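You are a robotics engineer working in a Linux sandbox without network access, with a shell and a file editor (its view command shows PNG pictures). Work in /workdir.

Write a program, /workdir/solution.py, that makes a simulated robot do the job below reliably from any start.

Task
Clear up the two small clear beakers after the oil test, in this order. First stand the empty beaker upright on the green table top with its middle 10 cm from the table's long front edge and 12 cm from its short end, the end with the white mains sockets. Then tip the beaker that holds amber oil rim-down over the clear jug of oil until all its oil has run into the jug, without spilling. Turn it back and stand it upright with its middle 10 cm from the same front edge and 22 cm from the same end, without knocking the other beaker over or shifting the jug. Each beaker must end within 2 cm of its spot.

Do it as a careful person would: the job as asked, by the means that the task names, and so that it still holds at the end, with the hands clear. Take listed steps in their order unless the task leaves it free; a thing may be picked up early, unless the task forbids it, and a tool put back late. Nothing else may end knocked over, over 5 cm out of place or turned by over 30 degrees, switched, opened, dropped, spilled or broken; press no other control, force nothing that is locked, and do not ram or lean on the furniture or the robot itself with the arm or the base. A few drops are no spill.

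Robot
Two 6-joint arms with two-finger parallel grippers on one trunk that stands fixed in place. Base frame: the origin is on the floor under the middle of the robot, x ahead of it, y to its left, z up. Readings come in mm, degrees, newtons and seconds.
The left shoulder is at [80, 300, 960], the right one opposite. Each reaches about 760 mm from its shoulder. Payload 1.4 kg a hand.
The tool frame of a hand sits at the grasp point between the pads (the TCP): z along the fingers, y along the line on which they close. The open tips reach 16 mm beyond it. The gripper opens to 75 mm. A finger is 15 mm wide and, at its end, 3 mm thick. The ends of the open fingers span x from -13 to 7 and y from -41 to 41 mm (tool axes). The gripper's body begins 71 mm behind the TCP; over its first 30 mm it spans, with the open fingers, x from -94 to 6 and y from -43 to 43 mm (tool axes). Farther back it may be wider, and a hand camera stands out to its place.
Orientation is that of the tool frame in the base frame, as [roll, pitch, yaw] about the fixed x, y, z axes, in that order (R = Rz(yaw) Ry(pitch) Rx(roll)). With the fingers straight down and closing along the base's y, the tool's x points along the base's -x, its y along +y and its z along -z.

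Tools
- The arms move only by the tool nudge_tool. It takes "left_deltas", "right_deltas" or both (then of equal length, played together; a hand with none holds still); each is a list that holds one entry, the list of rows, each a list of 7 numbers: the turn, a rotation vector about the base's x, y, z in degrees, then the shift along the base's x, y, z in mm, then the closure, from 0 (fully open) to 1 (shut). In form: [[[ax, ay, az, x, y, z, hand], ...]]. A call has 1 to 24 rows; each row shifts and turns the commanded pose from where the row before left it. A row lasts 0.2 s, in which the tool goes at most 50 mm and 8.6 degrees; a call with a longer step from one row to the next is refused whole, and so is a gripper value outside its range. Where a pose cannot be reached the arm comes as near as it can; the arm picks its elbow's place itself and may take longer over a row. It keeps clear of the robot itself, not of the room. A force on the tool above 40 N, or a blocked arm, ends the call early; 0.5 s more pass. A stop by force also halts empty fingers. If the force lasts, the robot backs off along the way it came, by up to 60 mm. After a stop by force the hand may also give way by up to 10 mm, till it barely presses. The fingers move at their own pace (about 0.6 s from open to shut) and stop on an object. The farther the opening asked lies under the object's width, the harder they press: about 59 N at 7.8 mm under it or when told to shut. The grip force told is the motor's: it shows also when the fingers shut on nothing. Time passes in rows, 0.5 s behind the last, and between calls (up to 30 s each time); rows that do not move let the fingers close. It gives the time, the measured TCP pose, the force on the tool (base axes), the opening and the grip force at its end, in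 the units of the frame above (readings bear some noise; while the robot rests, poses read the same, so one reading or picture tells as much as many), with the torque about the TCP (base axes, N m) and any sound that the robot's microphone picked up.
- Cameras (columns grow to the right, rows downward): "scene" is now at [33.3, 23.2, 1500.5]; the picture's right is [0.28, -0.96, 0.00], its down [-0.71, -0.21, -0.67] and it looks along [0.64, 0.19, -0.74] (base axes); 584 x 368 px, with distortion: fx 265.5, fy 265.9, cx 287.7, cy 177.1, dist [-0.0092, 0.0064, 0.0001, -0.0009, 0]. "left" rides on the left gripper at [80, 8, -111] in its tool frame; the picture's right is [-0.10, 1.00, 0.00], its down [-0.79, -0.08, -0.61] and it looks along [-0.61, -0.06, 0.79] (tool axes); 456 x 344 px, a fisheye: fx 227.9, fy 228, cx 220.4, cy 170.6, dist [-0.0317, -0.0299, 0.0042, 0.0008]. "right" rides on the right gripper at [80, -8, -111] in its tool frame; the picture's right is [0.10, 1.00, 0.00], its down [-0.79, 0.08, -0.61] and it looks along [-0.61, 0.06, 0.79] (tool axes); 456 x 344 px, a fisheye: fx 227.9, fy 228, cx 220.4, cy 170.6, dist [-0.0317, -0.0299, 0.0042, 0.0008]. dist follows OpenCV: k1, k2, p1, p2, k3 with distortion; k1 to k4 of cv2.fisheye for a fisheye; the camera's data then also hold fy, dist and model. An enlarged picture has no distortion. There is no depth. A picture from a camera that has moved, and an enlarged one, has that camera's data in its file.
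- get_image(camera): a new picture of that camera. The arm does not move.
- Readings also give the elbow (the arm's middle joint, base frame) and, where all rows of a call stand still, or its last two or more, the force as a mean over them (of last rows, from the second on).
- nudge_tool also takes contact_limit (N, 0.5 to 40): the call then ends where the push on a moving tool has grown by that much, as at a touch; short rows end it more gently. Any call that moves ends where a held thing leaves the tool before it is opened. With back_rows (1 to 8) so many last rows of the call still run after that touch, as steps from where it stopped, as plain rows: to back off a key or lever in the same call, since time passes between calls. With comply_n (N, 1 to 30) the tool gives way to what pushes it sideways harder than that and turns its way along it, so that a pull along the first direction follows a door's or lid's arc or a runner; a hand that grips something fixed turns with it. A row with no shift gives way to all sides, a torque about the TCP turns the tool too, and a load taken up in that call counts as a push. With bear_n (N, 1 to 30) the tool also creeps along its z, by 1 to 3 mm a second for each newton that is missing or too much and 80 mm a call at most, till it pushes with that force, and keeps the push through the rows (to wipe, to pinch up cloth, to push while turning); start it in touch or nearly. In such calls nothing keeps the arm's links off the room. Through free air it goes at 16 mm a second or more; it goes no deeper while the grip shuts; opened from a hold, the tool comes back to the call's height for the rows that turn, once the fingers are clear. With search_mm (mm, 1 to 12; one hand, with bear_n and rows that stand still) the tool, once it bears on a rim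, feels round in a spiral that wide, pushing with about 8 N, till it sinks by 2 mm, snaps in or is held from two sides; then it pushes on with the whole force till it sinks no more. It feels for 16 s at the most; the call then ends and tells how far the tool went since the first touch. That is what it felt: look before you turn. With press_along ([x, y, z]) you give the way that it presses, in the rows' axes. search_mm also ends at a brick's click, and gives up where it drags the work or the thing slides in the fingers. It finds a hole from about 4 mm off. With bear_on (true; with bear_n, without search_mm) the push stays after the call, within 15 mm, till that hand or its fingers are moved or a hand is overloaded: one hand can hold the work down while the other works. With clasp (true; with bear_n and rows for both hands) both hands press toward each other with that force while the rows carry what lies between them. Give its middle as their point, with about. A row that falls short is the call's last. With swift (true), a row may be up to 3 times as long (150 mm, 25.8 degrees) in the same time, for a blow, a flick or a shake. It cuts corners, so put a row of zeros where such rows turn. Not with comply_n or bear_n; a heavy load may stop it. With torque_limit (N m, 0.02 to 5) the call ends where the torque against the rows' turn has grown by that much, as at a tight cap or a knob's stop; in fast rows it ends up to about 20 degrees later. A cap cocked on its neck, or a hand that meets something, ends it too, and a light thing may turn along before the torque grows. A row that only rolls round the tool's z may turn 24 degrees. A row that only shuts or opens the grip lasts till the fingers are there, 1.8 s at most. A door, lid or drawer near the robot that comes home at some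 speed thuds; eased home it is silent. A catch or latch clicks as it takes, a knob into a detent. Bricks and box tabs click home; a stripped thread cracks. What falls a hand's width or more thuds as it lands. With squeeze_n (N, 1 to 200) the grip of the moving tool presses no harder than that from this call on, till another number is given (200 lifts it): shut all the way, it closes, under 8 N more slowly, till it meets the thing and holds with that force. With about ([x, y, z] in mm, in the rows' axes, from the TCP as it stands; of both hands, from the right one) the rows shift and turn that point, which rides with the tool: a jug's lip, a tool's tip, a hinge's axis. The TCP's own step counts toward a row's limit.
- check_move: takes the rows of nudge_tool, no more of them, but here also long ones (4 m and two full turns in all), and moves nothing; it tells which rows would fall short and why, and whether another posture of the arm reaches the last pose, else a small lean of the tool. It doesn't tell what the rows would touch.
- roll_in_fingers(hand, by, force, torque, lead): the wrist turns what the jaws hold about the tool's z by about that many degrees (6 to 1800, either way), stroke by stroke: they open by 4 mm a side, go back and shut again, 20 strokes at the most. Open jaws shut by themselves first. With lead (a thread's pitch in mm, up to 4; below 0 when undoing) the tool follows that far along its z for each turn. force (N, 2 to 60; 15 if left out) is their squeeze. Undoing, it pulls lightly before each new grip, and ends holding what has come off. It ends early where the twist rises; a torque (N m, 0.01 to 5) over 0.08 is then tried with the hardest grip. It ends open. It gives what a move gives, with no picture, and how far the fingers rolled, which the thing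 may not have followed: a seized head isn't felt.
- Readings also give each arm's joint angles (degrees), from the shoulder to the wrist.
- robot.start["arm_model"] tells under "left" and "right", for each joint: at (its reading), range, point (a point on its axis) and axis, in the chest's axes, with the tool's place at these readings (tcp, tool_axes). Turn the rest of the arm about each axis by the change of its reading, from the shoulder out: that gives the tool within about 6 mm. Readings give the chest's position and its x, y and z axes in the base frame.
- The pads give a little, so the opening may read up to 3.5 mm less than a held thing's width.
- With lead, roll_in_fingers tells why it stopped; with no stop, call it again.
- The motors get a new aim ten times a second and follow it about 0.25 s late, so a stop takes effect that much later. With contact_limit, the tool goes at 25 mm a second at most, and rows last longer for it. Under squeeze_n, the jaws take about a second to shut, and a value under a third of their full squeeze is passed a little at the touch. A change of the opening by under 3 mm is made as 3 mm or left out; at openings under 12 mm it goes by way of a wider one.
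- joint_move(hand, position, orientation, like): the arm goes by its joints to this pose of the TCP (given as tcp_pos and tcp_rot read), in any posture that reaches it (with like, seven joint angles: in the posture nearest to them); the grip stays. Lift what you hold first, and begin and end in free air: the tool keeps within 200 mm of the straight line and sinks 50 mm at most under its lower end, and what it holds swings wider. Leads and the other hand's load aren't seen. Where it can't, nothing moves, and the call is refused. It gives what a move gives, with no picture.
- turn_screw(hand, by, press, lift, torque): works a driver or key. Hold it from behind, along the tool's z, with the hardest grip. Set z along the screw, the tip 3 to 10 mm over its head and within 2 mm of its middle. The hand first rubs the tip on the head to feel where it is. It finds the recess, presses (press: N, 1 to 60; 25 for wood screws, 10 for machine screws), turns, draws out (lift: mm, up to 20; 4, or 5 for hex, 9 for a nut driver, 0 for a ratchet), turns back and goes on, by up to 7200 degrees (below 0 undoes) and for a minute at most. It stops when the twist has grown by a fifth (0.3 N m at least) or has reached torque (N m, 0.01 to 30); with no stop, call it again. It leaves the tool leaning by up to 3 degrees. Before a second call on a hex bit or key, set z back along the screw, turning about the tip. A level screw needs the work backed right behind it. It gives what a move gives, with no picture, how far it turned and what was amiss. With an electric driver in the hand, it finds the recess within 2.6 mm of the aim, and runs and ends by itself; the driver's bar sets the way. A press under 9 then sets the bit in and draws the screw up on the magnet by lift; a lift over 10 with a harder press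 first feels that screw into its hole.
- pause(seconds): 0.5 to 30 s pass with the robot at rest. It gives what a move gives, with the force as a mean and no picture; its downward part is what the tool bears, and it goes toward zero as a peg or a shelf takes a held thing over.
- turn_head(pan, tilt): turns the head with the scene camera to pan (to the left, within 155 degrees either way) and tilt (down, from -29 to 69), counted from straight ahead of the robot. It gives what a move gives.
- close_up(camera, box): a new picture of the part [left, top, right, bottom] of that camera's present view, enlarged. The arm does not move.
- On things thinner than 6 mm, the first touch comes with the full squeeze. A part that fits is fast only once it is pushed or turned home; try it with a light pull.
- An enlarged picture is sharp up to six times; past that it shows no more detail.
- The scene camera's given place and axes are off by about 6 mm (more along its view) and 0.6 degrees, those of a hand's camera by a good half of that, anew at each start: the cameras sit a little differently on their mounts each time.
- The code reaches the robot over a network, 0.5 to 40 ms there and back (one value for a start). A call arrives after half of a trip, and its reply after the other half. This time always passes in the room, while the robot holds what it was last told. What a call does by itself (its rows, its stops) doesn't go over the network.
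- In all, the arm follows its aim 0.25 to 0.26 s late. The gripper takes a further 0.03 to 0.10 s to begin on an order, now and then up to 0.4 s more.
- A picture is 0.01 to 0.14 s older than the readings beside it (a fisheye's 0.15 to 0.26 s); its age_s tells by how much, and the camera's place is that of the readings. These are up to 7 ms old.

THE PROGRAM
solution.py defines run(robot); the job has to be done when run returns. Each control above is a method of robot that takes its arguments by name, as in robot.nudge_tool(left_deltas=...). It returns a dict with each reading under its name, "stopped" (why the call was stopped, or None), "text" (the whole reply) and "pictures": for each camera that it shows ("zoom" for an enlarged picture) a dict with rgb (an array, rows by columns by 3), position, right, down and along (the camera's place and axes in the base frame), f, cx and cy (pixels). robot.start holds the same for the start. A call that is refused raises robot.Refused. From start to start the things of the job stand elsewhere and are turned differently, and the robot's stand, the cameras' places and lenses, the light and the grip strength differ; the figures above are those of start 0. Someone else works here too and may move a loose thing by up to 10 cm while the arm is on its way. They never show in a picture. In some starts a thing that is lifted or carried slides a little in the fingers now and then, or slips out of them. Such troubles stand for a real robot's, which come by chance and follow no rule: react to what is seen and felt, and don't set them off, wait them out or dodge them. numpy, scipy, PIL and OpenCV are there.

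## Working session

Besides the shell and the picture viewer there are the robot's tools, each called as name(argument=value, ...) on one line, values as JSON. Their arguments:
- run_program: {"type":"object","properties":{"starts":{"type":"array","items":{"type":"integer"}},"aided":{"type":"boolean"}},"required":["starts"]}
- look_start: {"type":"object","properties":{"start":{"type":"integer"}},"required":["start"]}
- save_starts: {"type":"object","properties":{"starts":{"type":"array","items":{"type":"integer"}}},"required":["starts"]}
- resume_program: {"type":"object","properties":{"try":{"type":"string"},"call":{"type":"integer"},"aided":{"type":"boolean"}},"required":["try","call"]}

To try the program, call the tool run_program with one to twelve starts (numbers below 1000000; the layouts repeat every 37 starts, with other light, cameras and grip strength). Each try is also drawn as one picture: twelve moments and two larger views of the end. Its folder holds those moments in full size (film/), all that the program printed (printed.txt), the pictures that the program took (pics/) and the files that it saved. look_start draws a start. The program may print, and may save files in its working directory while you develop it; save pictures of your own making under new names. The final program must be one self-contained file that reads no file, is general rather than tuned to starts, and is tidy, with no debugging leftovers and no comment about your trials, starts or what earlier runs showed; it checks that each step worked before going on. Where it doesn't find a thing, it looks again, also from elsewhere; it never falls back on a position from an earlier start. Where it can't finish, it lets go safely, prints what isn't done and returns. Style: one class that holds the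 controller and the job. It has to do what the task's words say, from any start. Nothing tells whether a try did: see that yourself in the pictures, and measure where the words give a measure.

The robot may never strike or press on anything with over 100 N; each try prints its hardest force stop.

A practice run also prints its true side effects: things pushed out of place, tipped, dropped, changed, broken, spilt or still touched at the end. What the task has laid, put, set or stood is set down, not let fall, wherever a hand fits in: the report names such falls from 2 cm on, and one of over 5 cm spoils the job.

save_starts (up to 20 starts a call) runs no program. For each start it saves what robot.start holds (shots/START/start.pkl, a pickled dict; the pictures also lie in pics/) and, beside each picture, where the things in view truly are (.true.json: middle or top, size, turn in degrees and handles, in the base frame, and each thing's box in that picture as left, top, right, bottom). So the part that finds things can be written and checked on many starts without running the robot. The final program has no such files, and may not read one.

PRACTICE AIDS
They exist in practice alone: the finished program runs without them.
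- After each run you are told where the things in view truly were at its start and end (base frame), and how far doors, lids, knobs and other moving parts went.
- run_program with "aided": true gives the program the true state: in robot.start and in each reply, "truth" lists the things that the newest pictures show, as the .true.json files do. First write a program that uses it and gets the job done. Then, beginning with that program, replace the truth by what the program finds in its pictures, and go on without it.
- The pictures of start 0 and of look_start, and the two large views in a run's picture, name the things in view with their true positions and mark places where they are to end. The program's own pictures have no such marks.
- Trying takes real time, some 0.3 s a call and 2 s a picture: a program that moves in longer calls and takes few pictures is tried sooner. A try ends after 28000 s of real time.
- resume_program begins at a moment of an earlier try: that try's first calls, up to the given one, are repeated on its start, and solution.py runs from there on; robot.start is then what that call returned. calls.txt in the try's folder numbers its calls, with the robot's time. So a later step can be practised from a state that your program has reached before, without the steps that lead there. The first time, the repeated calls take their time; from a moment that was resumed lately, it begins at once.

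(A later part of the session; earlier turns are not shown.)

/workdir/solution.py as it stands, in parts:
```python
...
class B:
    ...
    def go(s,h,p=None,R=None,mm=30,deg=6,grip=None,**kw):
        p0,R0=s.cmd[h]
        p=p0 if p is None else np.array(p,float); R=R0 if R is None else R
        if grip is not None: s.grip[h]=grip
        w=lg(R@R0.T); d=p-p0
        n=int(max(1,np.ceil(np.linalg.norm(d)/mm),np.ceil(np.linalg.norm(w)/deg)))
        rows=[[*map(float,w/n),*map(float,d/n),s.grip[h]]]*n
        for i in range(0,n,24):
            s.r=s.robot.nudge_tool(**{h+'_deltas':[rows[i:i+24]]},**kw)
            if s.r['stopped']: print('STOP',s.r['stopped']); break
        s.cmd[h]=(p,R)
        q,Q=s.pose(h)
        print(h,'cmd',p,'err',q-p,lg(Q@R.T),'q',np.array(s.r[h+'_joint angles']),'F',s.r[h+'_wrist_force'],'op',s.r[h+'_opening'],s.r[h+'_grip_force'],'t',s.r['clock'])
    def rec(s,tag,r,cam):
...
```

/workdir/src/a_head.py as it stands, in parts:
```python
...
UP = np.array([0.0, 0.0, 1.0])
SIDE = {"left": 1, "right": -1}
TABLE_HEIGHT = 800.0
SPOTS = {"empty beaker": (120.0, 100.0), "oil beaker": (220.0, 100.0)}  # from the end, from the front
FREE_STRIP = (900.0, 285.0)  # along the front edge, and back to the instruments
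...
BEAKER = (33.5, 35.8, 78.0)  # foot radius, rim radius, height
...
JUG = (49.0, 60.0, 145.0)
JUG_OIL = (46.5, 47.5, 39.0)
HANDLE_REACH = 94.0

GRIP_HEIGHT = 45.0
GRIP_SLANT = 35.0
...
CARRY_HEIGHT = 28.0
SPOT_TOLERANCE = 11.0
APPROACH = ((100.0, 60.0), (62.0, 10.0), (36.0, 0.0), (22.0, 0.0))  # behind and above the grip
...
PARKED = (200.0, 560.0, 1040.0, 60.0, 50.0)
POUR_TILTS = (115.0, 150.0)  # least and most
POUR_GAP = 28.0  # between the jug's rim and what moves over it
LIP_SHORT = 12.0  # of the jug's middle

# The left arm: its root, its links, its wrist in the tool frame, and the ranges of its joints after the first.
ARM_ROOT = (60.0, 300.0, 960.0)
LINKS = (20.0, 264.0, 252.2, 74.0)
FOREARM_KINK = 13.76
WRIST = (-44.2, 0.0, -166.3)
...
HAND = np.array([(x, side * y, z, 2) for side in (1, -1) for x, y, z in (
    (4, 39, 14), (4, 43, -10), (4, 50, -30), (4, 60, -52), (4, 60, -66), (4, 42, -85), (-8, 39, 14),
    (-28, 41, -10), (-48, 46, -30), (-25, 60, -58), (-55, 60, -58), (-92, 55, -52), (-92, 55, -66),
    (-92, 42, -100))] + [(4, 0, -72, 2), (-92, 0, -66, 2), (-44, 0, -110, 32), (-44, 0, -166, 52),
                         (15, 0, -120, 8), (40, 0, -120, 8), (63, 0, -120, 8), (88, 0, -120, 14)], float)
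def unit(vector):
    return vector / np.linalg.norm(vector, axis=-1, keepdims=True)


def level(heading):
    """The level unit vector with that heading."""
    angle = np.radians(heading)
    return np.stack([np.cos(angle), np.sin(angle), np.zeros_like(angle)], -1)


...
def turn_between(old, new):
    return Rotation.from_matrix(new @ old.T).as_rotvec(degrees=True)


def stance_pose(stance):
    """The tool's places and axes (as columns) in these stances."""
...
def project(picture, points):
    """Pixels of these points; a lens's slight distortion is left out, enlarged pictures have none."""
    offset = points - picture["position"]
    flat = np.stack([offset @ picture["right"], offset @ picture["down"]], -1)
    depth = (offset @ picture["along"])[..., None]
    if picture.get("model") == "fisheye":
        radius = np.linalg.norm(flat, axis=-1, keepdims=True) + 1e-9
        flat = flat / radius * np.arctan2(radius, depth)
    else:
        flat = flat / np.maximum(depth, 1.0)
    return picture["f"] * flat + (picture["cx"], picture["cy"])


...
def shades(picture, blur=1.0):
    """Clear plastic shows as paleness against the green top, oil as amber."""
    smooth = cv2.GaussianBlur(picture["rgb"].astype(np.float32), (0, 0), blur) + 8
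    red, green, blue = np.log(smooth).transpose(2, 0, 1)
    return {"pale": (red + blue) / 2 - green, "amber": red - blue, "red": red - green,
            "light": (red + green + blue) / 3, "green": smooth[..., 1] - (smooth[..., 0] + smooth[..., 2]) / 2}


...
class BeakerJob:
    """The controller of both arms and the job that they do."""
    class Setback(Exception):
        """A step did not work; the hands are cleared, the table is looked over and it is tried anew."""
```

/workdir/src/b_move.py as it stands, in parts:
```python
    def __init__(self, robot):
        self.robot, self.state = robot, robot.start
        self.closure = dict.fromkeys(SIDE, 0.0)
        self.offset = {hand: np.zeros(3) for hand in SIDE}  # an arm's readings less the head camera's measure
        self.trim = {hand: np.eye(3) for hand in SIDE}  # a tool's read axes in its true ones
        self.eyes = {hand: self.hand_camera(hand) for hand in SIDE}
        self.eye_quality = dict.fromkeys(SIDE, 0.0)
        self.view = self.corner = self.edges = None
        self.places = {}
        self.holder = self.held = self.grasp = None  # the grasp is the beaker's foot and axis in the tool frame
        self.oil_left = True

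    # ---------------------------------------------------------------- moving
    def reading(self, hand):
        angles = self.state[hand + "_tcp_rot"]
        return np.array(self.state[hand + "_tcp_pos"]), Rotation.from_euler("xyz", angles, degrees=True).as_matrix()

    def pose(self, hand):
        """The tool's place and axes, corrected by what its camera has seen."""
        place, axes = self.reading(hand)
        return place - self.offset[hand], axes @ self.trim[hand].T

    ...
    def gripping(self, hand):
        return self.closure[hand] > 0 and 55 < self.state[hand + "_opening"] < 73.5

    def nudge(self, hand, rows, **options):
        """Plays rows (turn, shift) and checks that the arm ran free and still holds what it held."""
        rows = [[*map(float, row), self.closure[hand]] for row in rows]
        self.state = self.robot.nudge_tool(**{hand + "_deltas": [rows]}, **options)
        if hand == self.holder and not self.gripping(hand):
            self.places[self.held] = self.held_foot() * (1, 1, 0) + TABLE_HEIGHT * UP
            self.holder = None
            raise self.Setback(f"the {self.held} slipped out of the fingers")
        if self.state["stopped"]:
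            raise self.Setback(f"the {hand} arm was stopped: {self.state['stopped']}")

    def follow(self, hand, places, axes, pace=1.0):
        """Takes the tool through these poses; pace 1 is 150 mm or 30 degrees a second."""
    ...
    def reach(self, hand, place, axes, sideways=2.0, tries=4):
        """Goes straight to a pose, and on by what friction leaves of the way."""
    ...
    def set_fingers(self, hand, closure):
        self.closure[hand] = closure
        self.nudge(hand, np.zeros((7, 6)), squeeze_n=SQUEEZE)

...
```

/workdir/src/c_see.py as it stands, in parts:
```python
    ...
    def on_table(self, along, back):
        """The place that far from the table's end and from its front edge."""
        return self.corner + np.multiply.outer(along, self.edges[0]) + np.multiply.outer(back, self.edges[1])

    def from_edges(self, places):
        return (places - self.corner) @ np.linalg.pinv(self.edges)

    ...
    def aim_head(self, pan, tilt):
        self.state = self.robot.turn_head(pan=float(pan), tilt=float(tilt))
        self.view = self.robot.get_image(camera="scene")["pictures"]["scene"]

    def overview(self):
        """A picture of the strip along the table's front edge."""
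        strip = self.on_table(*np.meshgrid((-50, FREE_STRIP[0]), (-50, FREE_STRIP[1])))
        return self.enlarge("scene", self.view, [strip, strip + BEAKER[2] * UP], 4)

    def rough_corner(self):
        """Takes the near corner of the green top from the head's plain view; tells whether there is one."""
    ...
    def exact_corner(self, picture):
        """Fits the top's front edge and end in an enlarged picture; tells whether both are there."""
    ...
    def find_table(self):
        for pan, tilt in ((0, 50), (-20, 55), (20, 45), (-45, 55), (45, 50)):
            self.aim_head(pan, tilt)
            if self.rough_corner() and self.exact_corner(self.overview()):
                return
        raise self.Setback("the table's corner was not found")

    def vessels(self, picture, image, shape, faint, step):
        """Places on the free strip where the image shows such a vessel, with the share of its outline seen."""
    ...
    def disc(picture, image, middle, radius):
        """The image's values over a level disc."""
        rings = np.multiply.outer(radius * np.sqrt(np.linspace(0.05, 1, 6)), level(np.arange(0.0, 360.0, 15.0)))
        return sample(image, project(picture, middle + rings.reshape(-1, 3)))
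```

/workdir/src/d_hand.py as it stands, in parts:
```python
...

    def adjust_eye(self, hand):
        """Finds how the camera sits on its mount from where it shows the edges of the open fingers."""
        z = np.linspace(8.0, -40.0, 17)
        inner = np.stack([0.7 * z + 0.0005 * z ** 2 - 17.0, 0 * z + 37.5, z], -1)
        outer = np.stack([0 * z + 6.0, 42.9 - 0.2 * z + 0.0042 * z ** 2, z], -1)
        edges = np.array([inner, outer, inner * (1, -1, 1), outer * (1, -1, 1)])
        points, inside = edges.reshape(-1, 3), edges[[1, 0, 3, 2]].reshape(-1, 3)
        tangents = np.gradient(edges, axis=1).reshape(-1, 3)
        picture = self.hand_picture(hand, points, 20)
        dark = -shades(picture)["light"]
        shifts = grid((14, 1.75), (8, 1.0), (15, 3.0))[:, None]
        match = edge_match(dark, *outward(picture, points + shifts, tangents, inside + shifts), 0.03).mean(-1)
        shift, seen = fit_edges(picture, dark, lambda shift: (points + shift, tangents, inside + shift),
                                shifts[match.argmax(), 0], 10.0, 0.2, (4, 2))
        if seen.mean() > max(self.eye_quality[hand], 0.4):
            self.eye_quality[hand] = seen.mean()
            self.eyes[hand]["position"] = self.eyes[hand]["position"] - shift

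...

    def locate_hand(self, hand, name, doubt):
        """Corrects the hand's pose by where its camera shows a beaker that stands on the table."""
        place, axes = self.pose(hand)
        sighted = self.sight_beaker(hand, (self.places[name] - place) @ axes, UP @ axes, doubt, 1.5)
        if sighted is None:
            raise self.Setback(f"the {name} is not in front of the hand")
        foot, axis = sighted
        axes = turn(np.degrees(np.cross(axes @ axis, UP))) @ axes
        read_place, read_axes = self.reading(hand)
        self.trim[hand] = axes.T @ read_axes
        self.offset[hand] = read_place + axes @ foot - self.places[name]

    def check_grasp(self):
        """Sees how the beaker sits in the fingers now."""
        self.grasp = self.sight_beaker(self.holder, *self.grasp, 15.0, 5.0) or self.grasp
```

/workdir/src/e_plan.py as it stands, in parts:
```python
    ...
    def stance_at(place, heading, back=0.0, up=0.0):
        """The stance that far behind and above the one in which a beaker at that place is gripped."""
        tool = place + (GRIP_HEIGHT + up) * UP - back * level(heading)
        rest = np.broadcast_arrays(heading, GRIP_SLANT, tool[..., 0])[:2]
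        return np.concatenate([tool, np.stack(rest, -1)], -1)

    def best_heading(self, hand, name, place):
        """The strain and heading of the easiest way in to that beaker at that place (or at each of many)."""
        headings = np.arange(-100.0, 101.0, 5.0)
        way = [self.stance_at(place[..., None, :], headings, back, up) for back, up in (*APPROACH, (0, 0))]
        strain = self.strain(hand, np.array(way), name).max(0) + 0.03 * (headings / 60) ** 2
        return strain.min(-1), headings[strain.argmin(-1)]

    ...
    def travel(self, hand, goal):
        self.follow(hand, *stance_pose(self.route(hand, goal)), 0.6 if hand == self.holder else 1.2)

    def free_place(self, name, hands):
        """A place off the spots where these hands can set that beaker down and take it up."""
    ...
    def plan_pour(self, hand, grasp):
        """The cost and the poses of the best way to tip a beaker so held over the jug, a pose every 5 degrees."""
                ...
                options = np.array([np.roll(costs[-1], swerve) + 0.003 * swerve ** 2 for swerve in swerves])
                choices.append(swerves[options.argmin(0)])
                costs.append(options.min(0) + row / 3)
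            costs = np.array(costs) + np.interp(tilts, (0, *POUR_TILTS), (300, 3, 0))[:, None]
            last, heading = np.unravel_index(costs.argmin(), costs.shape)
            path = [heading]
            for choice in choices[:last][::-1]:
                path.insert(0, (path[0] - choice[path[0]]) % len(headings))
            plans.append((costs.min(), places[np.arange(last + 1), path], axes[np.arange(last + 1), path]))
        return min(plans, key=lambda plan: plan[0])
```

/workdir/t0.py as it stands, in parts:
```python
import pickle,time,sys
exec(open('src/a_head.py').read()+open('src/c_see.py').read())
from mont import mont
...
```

```bash
cd /workdir && python3 - <<'E'
s=open('src/c_see.py').read()
s=s.rstrip('\n')+'''

    def sightings(self):
        """What may be the jug and what may be a beaker, best first, and the picture that shows them."""
        picture = self.overview()
        shade = shades(picture)
        jugs = self.vessels(picture, np.minimum(shade["amber"], 0.7), JUG_OIL, 0.03, 0.15)
        return jugs, self.vessels(picture, shade["pale"], BEAKER, 0.006, 0.03), picture

    def survey(self):
        """With the arms parked, finds the jug and both beakers, and sees which one holds oil."""
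        for pan, tilt in (self.gaze, self.gaze + (15, -6), self.gaze + (-15, 6)):
            self.aim_head(pan, tilt)
            if not self.exact_corner(self.overview()):
                continue
            jugs, beakers, picture = self.sightings()
            jugs = [place for place, _, match in jugs if match > SURE]
            beakers = [place for place, _, match in beakers
                       if match > SURE and jugs and np.linalg.norm(place - jugs[0]) > JUG[0] + BEAKER[0]][:2]
            if len(beakers) == 2:
                break
        else:
            raise self.Setback("the jug and two upright beakers were not found")
        amber = shades(picture)["amber"]
        oil = [(self.disc(picture, amber, place + 8 * UP, 24) > 0.25).mean() for place in beakers]
        if max(oil) > 0.4 or not self.places:
            swap = oil[0] > oil[1]
        else:
            apart = np.linalg.norm(np.array(beakers)[:, None] - [self.places[EMPTY], self.places[OILED]], axis=-1)
            swap = apart[0, 1] ** 2 + apart[1, 0] ** 2 < apart[0, 0] ** 2 + apart[1, 1] ** 2
        self.places = {"jug": jugs[0], EMPTY: beakers[int(swap)], OILED: beakers[1 - int(swap)]}
        self.oil_left = max(oil) > 0.4 or not self.pours
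        return oil

    def hidden(self, place, radius):
        """Whether an arm may stand between the head's camera and a thing at that place."""
        eye = self.view["position"]
        sight = unit(place + 30 * UP - eye)
        for hand, side in SIDE.items():
            tool, axes = self.pose(hand)
            joints = [tool + axes @ WRIST, self.state[hand + "_elbow"], np.multiply(ARM_ROOT, (1, side, 1))]
            arm = interp1d(range(3), joints, axis=0)(np.linspace(0, 2, 15))
            middles, radii = np.vstack([tool + HAND[:, :3] @ axes.T, arm]), np.r_[HAND[:, 3] + 10, np.full(15, 50)]
            if (np.linalg.norm(np.cross(middles - eye, sight), axis=1) < radii + radius).any():
                return True
        return False

    def anything_moved(self):
        """Looks past the arms at the things on the table, and notes the new places of those that were moved."""
        jugs, beakers, _ = self.sightings()
        moved = False
        for name, place in self.places.items():
            seen, radius = (jugs, JUG[0]) if name == "jug" else (beakers, BEAKER[0])
            if self.holder and name == self.held or any(np.linalg.norm(spot - place) < 10 for spot, _, _ in seen):
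                continue
            others = [other for key, other in self.places.items() if key != name]
            new = [spot for spot, _, match in seen if match > SURE and np.linalg.norm(spot - place) < 140
                   and np.linalg.norm(np.subtract(others, spot), axis=1).min() > 2 * BEAKER[0]]
            if new:
                self.places[name] = new[0]
            moved |= bool(new) or not self.hidden(place, radius)
        return moved

'''
s=s.replace('''            if self.rough_corner() and self.exact_corner(self.overview()):
                return
''','''            if self.rough_corner() and self.exact_corner(self.overview()):
                sight = unit(self.on_table(FREE_STRIP[0] / 2, FREE_STRIP[1] / 2) - self.view["position"])
                self.gaze = np.degrees([np.arctan2(sight[1], sight[0]) / 2, np.arcsin(-sight[2])])
                return
''')
open('src/c_see.py','w').write(s)
s=open('src/a_head.py').read()
s=s.replace('''SPOTS = {"empty beaker": (120.0, 100.0), "oil beaker": (220.0, 100.0)}  # from the end, from the front''','''EMPTY, OILED = "empty beaker", "oil beaker"
SPOTS = {EMPTY: (120.0, 100.0), OILED: (220.0, 100.0)}  # from the end, from the front''')
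s=s.replace("HANDLE_REACH = 94.0\n","HANDLE_REACH = 94.0\nSURE = 0.65  # match of an outline from which a thing counts as found\n")
open('src/a_head.py','w').write(s)
s=open('src/b_move.py').read()
s=s.replace("self.view = self.corner = self.edges = None","self.view = self.gaze = self.corner = self.edges = None").replace("self.oil_left = True\n","self.oil_left, self.pours = True, 0\n        self.settings = dict.fromkeys(SPOTS, 0)\n")
open('src/b_move.py','w').write(s)
s=open('src/e_plan.py').read()
s=s.replace('''            plans.append((costs.min(), places[np.arange(last + 1), path], axes[np.arange(last + 1), path]))
        return min(plans, key=lambda plan: plan[0])
''','''            path = np.arange(last + 1), path
            plans.append((costs.min(), strain[path].max() + 10 * (tilts[last] < POUR_TILTS[0]), places[path], axes[path]))
        return min(plans, key=lambda plan: plan[0])[1:]
''')
open('src/e_plan.py','w').write(s)
E
cat > src/f_job.py <<'E'
    # ---------------------------------------------------------------- the job

    def park(self, hand):
        """Draws the open hand back from what it is round and takes it out of the head camera's way."""
        goal = np.multiply(PARKED, (1, SIDE[hand], 1, SIDE[hand], 1))
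        place, axes = self.pose(hand)
        if np.linalg.norm(place - goal[:3]) < 60:
            return
        if self.closure[hand]:
            self.set_fingers(hand, 0.0)
        stance = self.stance(hand)
        if place[2] < TABLE_HEIGHT + BEAKER[2] + 40 and stance[4] < 60:
            way = [place - back * level(stance[3]) + up * UP for back, up in APPROACH[1::-1]]
            self.follow(hand, way, [axes, axes], 0.5)
        self.travel(hand, goal)

    def pick_up(self, hand, name):
        """Steers the open fingers round the beaker by the hand's camera, grips it and lifts it a little."""
        place = self.places[name]
        strain, heading = self.best_heading(hand, name, place)
        if strain > BEARABLE:
            raise self.Setback(f"there is no room to grip the {name}")
        self.travel(hand, self.stance_at(place, heading, *APPROACH[0]))
        if self.anything_moved():
            raise self.Setback("something on the table has been moved")
        self.adjust_eye(hand)
        for stage, (back, up) in enumerate(APPROACH):
            tool, axes = stance_pose(self.stance_at(place, heading, back, up))
            for _ in range(3):
                self.reach(hand, tool, axes, 0.7 if back < 40 else 2.0)
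                self.locate_hand(hand, name, 15.0 if stage else 45.0)
                if abs((tool - self.pose(hand)[0]) @ axes[:, 1]) < back / 20 + up:
                    break
        self.reach(hand, *stance_pose(self.stance_at(place, heading)), 1.2, 3)
        tool, axes = self.pose(hand)
        foot, axis = (place - tool) @ axes * (1, 0, 1), unit(UP @ axes * (1, 0, 1))
        self.set_fingers(hand, 1.0)
        if not self.gripping(hand):
            raise self.Setback(f"the fingers did not get the {name}")
        self.holder, self.held, self.grasp = hand, name, (foot, axis)
        self.reach(hand, tool + CARRY_HEIGHT * UP, axes, 2.5, 3)
        self.check_grasp()

    def pour(self):
        """Tips the held beaker over the jug, lets it run dry and turns it back."""
        hand = self.holder
        self.anything_moved()
        for _ in range(3):
            strain, places, axes = self.plan_pour(hand, self.grasp)
            if strain > BEARABLE:
                return
            heading = np.degrees(np.arctan2(-axes[0, 0, 1], axes[0, 1, 1]))
            self.travel(hand, np.r_[places[0], heading, GRIP_SLANT])
            self.reach(hand, places[0], axes[0], 3.0)
            if not self.anything_moved():
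                break
        self.pours += 1
        self.follow(hand, places[1:10], axes[1:10], 0.6)
        self.reach(hand, places[9], axes[9], 3.0, 2)
        self.follow(hand, places[10:], axes[10:], 0.35)
        self.state = self.robot.pause(seconds=DRAIN_SECONDS)
        self.follow(hand, places[-2::-1], axes[-2::-1], 0.7)
        self.oil_left = False

    def spot_free(self, name):
        spot = self.on_table(*SPOTS[name])
        return all(np.linalg.norm(place - spot) > (HANDLE_REACH if other == "jug" else 50) + BEAKER[1]
                   for other, place in self.places.items() if other != name)

    def on_spot(self, name):
        """Whether that beaker has been stood on its spot; each new setting is judged a little more mildly."""
        miss = np.linalg.norm(self.from_edges(self.places[name]) - SPOTS[name])
        return self.settings[name] > 0 and miss < min(SPOT_TOLERANCE + 2 * (self.settings[name] - 1), 17)

    def destination(self):
        """The held beaker's spot if its turn has come and this hand gets there, else a place between."""
        hand, name = self.holder, self.held
        spot = self.on_table(*SPOTS[name])
        due = name == EMPTY or not self.oil_left
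        if due and self.spot_free(name) and self.best_heading(hand, name, spot)[0] < BEARABLE:
            return spot
        return self.free_place(name, SIDE)

    def touch_down(self, hand, height):
        """Lowers the hand in short steps till the table holds it up, then takes the push off."""
        start = self.pose(hand)[0][2]
        for step in range(1, 14):
            self.nudge(hand, [np.r_[0, 0, 0, -4 * UP], np.zeros(6)])
            now = self.pose(hand)[0][2]
            push = 4 * step - (start - now)
            if push > (10 if now < height + 4 else 18):
                self.nudge(hand, [np.r_[0, 0, 0, 0.7 * push * UP], np.zeros(6)])
                return
        raise self.Setback("the table was not felt")

    def set_down(self):
        """Carries the held beaker to its place, stands it there and lets go."""
        hand, name = self.holder, self.held
        for _ in range(3):
            place = self.destination()
            heading = self.best_heading(hand, name, place)[1]
            self.travel(hand, self.stance_at(place, heading, up=CARRY_HEIGHT + 5))
            if not self.anything_moved():
                break
        self.check_grasp()
        foot, axis = self.grasp
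        slant = np.clip(np.degrees(np.arctan2(-axis[2], -axis[0])), GRIP_SLANT - 4, GRIP_SLANT + 15)
        axes = stance_pose([0, 0, 0, heading, slant])[1]
        tool = place - axes @ foot
        self.reach(hand, tool + 10 * UP, axes, 1.5, 3)
        self.touch_down(hand, tool[2])
        self.places[name], self.holder = place, None
        self.settings[name] += 1
        self.set_fingers(hand, 0.0)

    def next_beaker(self):
        """The beaker to take up next, or None when the job is done."""
        if not self.on_spot(EMPTY):
            in_the_way = np.linalg.norm(self.places[OILED] - self.on_table(*SPOTS[EMPTY])) < 50 + BEAKER[1]
            return OILED if in_the_way else EMPTY
        return OILED if self.oil_left or not self.on_spot(OILED) else None

    def pour_due(self, name):
        return name == OILED and self.oil_left and self.on_spot(EMPTY)

    def best_hand(self, name):
        """The hand that gets at the beaker best and can do with it what comes next."""
        axes = stance_pose([0, 0, 0, 0, GRIP_SLANT])[1]

        def cost(hand):
            if self.pour_due(name):
                onward = self.plan_pour(hand, (-GRIP_HEIGHT * UP @ axes, UP @ axes))[0]
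            else:
                onward = self.best_heading(hand, name, self.on_table(*SPOTS[name]))[0]
            first = self.best_heading(hand, name, self.places[name])[0]
            return first + 100 * (first > BEARABLE) + (onward if onward < BEARABLE else 2 * BEARABLE)

        return min(SIDE, key=cost)

    def step(self):
        """Takes one beaker one stage further; tells whether the job was found done instead."""
        if self.holder is None:
            for hand in sorted(SIDE, key=lambda hand: self.pose(hand)[0][2]):
                self.park(hand)
            if self.gaze is None:
                self.find_table()
            self.survey()
            name = self.next_beaker()
            if name is None:
                return True
            self.pick_up(self.best_hand(name), name)
        if self.pour_due(self.held):
            self.pour()
        self.set_down()
        return False

    def give_up(self):
        """Stands down what is held, clears the hands and says what is not done."""
        for action in [self.set_down] * bool(self.holder) + [lambda hand=hand: self.park(hand) for hand in SIDE]:
            try:
                action()
            except (self.Setback, self.robot.Refused) as trouble:
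                print(f"While clearing the hands: {trouble}.")
        undone = [f"the {name} is not seen on its spot" for name in SPOTS if not (self.places and self.on_spot(name))]
        print("Not done: " + ("; ".join(undone + ["the oil is not poured"] * self.oil_left) or "the last check") + ".")

    def run(self):
        for _ in range(MOST_STEPS):
            try:
                if self.step():
                    print("Done: the oil is poured and both beakers stand on their spots.")
                    return
            except (self.Setback, self.robot.Refused) as trouble:
                print(f"Trying anew: {trouble}.")
        self.give_up()


def run(robot):
    BeakerJob(robot).run()
E
python3 - <<'E'
s=open('/workdir/src/a_head.py').read()
s=s.replace("LIP_SHORT = 12.0  # of the jug's middle\n","LIP_SHORT = 12.0  # of the jug's middle\nDRAIN_SECONDS = 10.0\nBEARABLE = 1.6  # strain\nMOST_STEPS = 14\n")
open('/workdir/src/a_head.py','w').write(s)
E
cat > dev.py <<'E'


# ======== dev
import pickle,time,functools,traceback
np.set_printoptions(precision=1,suppress=True,linewidth=250)
DEV=dict(log=[],txt=[],depth=0,job=None,truth=None)
def sh(x):
    if isinstance(x,dict): return '{..}'
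    if isinstance(x,np.ndarray): return str(np.round(x,2 if abs(x).max()<1.01 else 1).tolist()) if x.size<=6 else f'<{x.shape}>'
    if isinstance(x,(list,tuple)): return '('+','.join(sh(y) for y in x[:6])+')'
    if isinstance(x,float): return f'{x:.2f}'
    return str(x)
def say(*a): DEV['txt'].append('  '*DEV['depth']+' '.join(sh(x) for x in a))
def truths():
    return ' '.join(f"{t['name'][0].upper()}{t['centre'][:2]} z{t['foot_top_z']} t{t['tilt']}" for t in DEV['truth'] or [] if 'beaker' in t['name'] or 'jug' in t['name'])
class Proxy:
    def __init__(s,r): s.r=r; s.start=r.start; s.Refused=r.Refused
    def __getattr__(s,n):
        def f(**k):
            r=getattr(s.r,n)(**k); j=DEV['job']
            if r.get('pictures'):
                DEV['truth']=r.get('truth')
                for c,p in r['pictures'].items():
                    q=dict(p); q['rgb']=cv2.imencode('.png',p['rgb'])[1]
                    DEV['log'].append(dict(cam=k.get('camera'),kind=c,pic=q,truth=r.get('truth'),ctx=list(DEV['stack']),state={a:b for a,b in j.state.items() if a not in('pictures','truth','text')},
                       me=pickle.loads(pickle.dumps({a:getattr(j,a) for a in('offset','trim','corner','edges','places','holder','held','grasp')})),eyes={h:{a:b for a,b in e.items() if a!='rgb'} for h,e in j.eyes.items()}))
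                    say('#',len(DEV['log'])-1,k.get('camera'),truths())
            if r.get('stopped') or 'sound' in r.get('text',''): say('!!',r.get('stopped'),[l for l in r['text'].split('\n') if 'sound' in l])
            if n=='nudge_tool':
                h='left' if 'left_deltas' in k else 'right'; d=np.array(k[h+'_deltas'][0])
                say('.',h[0],len(d),d[:,3:6].sum(0),'->',np.array(r[h+'_tcp_pos']),'op',r[h+'_opening'],'F',np.array(r[h+'_wrist_force']),'t',r['clock'])
            return r
        return f
DEV['stack']=[]
def trace(n):
    g=getattr(BeakerJob,n)
    def f(s,*a,**k):
        say('>',n,*a); DEV['depth']+=1; DEV['stack'].append(n); t=time.process_time()
        try: r=g(s,*a,**k)
        except Exception as e: say('RAISE',repr(e)); raise
        finally: DEV['depth']-=1; DEV['stack'].pop()
        x=''
        if n=='locate_hand': x=sh(s.offset[a[0]])+' trim '+sh(turn_between(np.eye(3),s.trim[a[0]]))
        if n=='adjust_eye': x=sh(s.eyes[a[0]]['position'])+sh(s.eye_quality[a[0]])
        if n=='check_grasp': x=sh(s.grasp)
        if n in('survey','anything_moved'): x=' '.join(k[0]+sh(p[:2])+sh(s.from_edges(p)) for k,p in s.places.items())+' corner '+sh(s.corner)
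        if n=='route': r0=r; say('<',n,*r0); return r
        if n=='vessels': say('<',n,*[f'{sh(p[:2])}{b:.2f}/{c:.2f}' for p,b,c in r]); return r
        if r is not None or x: say('<',n,r,x,f'{time.process_time()-t:.1f}s')
        return r
    setattr(BeakerJob,n,f)
for n in 'park pick_up pour set_down touch_down survey anything_moved locate_hand adjust_eye check_grasp route plan_pour find_table exact_corner best_hand vessels'.split(): trace(n)
def run(robot):
    j=DEV['job']=BeakerJob(Proxy(robot))
    try: j.run()
    except Exception: print(traceback.format_exc()[-900:])
    open('dev.txt','w').write('\n'.join(DEV['txt'])+'\n'); pickle.dump(DEV['log'],open('log.pkl','wb'))
E
cat > mk.sh <<'E'
#!/bin/sh
cd /workdir; cat src/[a-f]_*.py > solution.py
[ "$1" = final ] || cat dev.py $1 >> solution.py
python3 -m py_compile solution.py && wc -l solution.py
E
chmod +x mk.sh; ./mk.sh
```

```text
896 solution.py
```

run_program(starts=[2], aided=true)

```text
start 2: the program ran to its end; ended at 241 s after 187 calls; force stops 0; side effects: none; picture: runs/010_start2/film.png
truly, at the start (base frame, mm): graduated beaker middle [531.0, -128.0, 840.0], turned 130.0 degrees; green table top top [500.0, 50.0, 800.0], turned -90.0 degrees; spray beaker middle [483.0, -8.0, 840.0], turned -8.0 degrees; oil jug middle [505.0, 245.0, 872.0], turned 138.0 degrees; tare key middle [688.0, -146.0, 842.0], slid to -0.0 (shut 0.0, open 2.0); parts scale middle [772.0, -100.0, 829.0], turned -90.0 degrees; socket latch button middle [750.0, 285.0, 883.0], slid to -0.0 (shut 0.0, open 4.0)
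truly, at the end (base frame, mm): graduated beaker middle [482.0, -205.0, 840.0], turned 80.0 degrees; green table top top [500.0, 50.0, 800.0], turned -90.0 degrees; spray beaker middle [473.0, -108.0, 840.0], turned -44.0 degrees; oil jug middle [505.0, 245.0, 872.0], turned 138.0 degrees
truly, parts that move: tare key slides from 0 (shut) to 2 (open) mm: -0 at the start, -0 to -0 on the way, -0 at the end; socket latch button slides from 0 (shut) to 4 (open) mm: -0 at the start, -0 to -0 on the way, -0 at the end; power key slides from 0 (shut) to 2 (open) mm: -0 at the start, -0 to -0 on the way, -0 at the end; test key slides from 0 (shut) to 2 (open) mm: -0 at the start, -0 to -0 on the way, -0 at the end; ohm key slides from 0 (shut) to 2 (open) mm: -0 at the start, -0 to -0 on the way, -0 at the end
Done: the oil is poured and both beakers stand on their spots.
```

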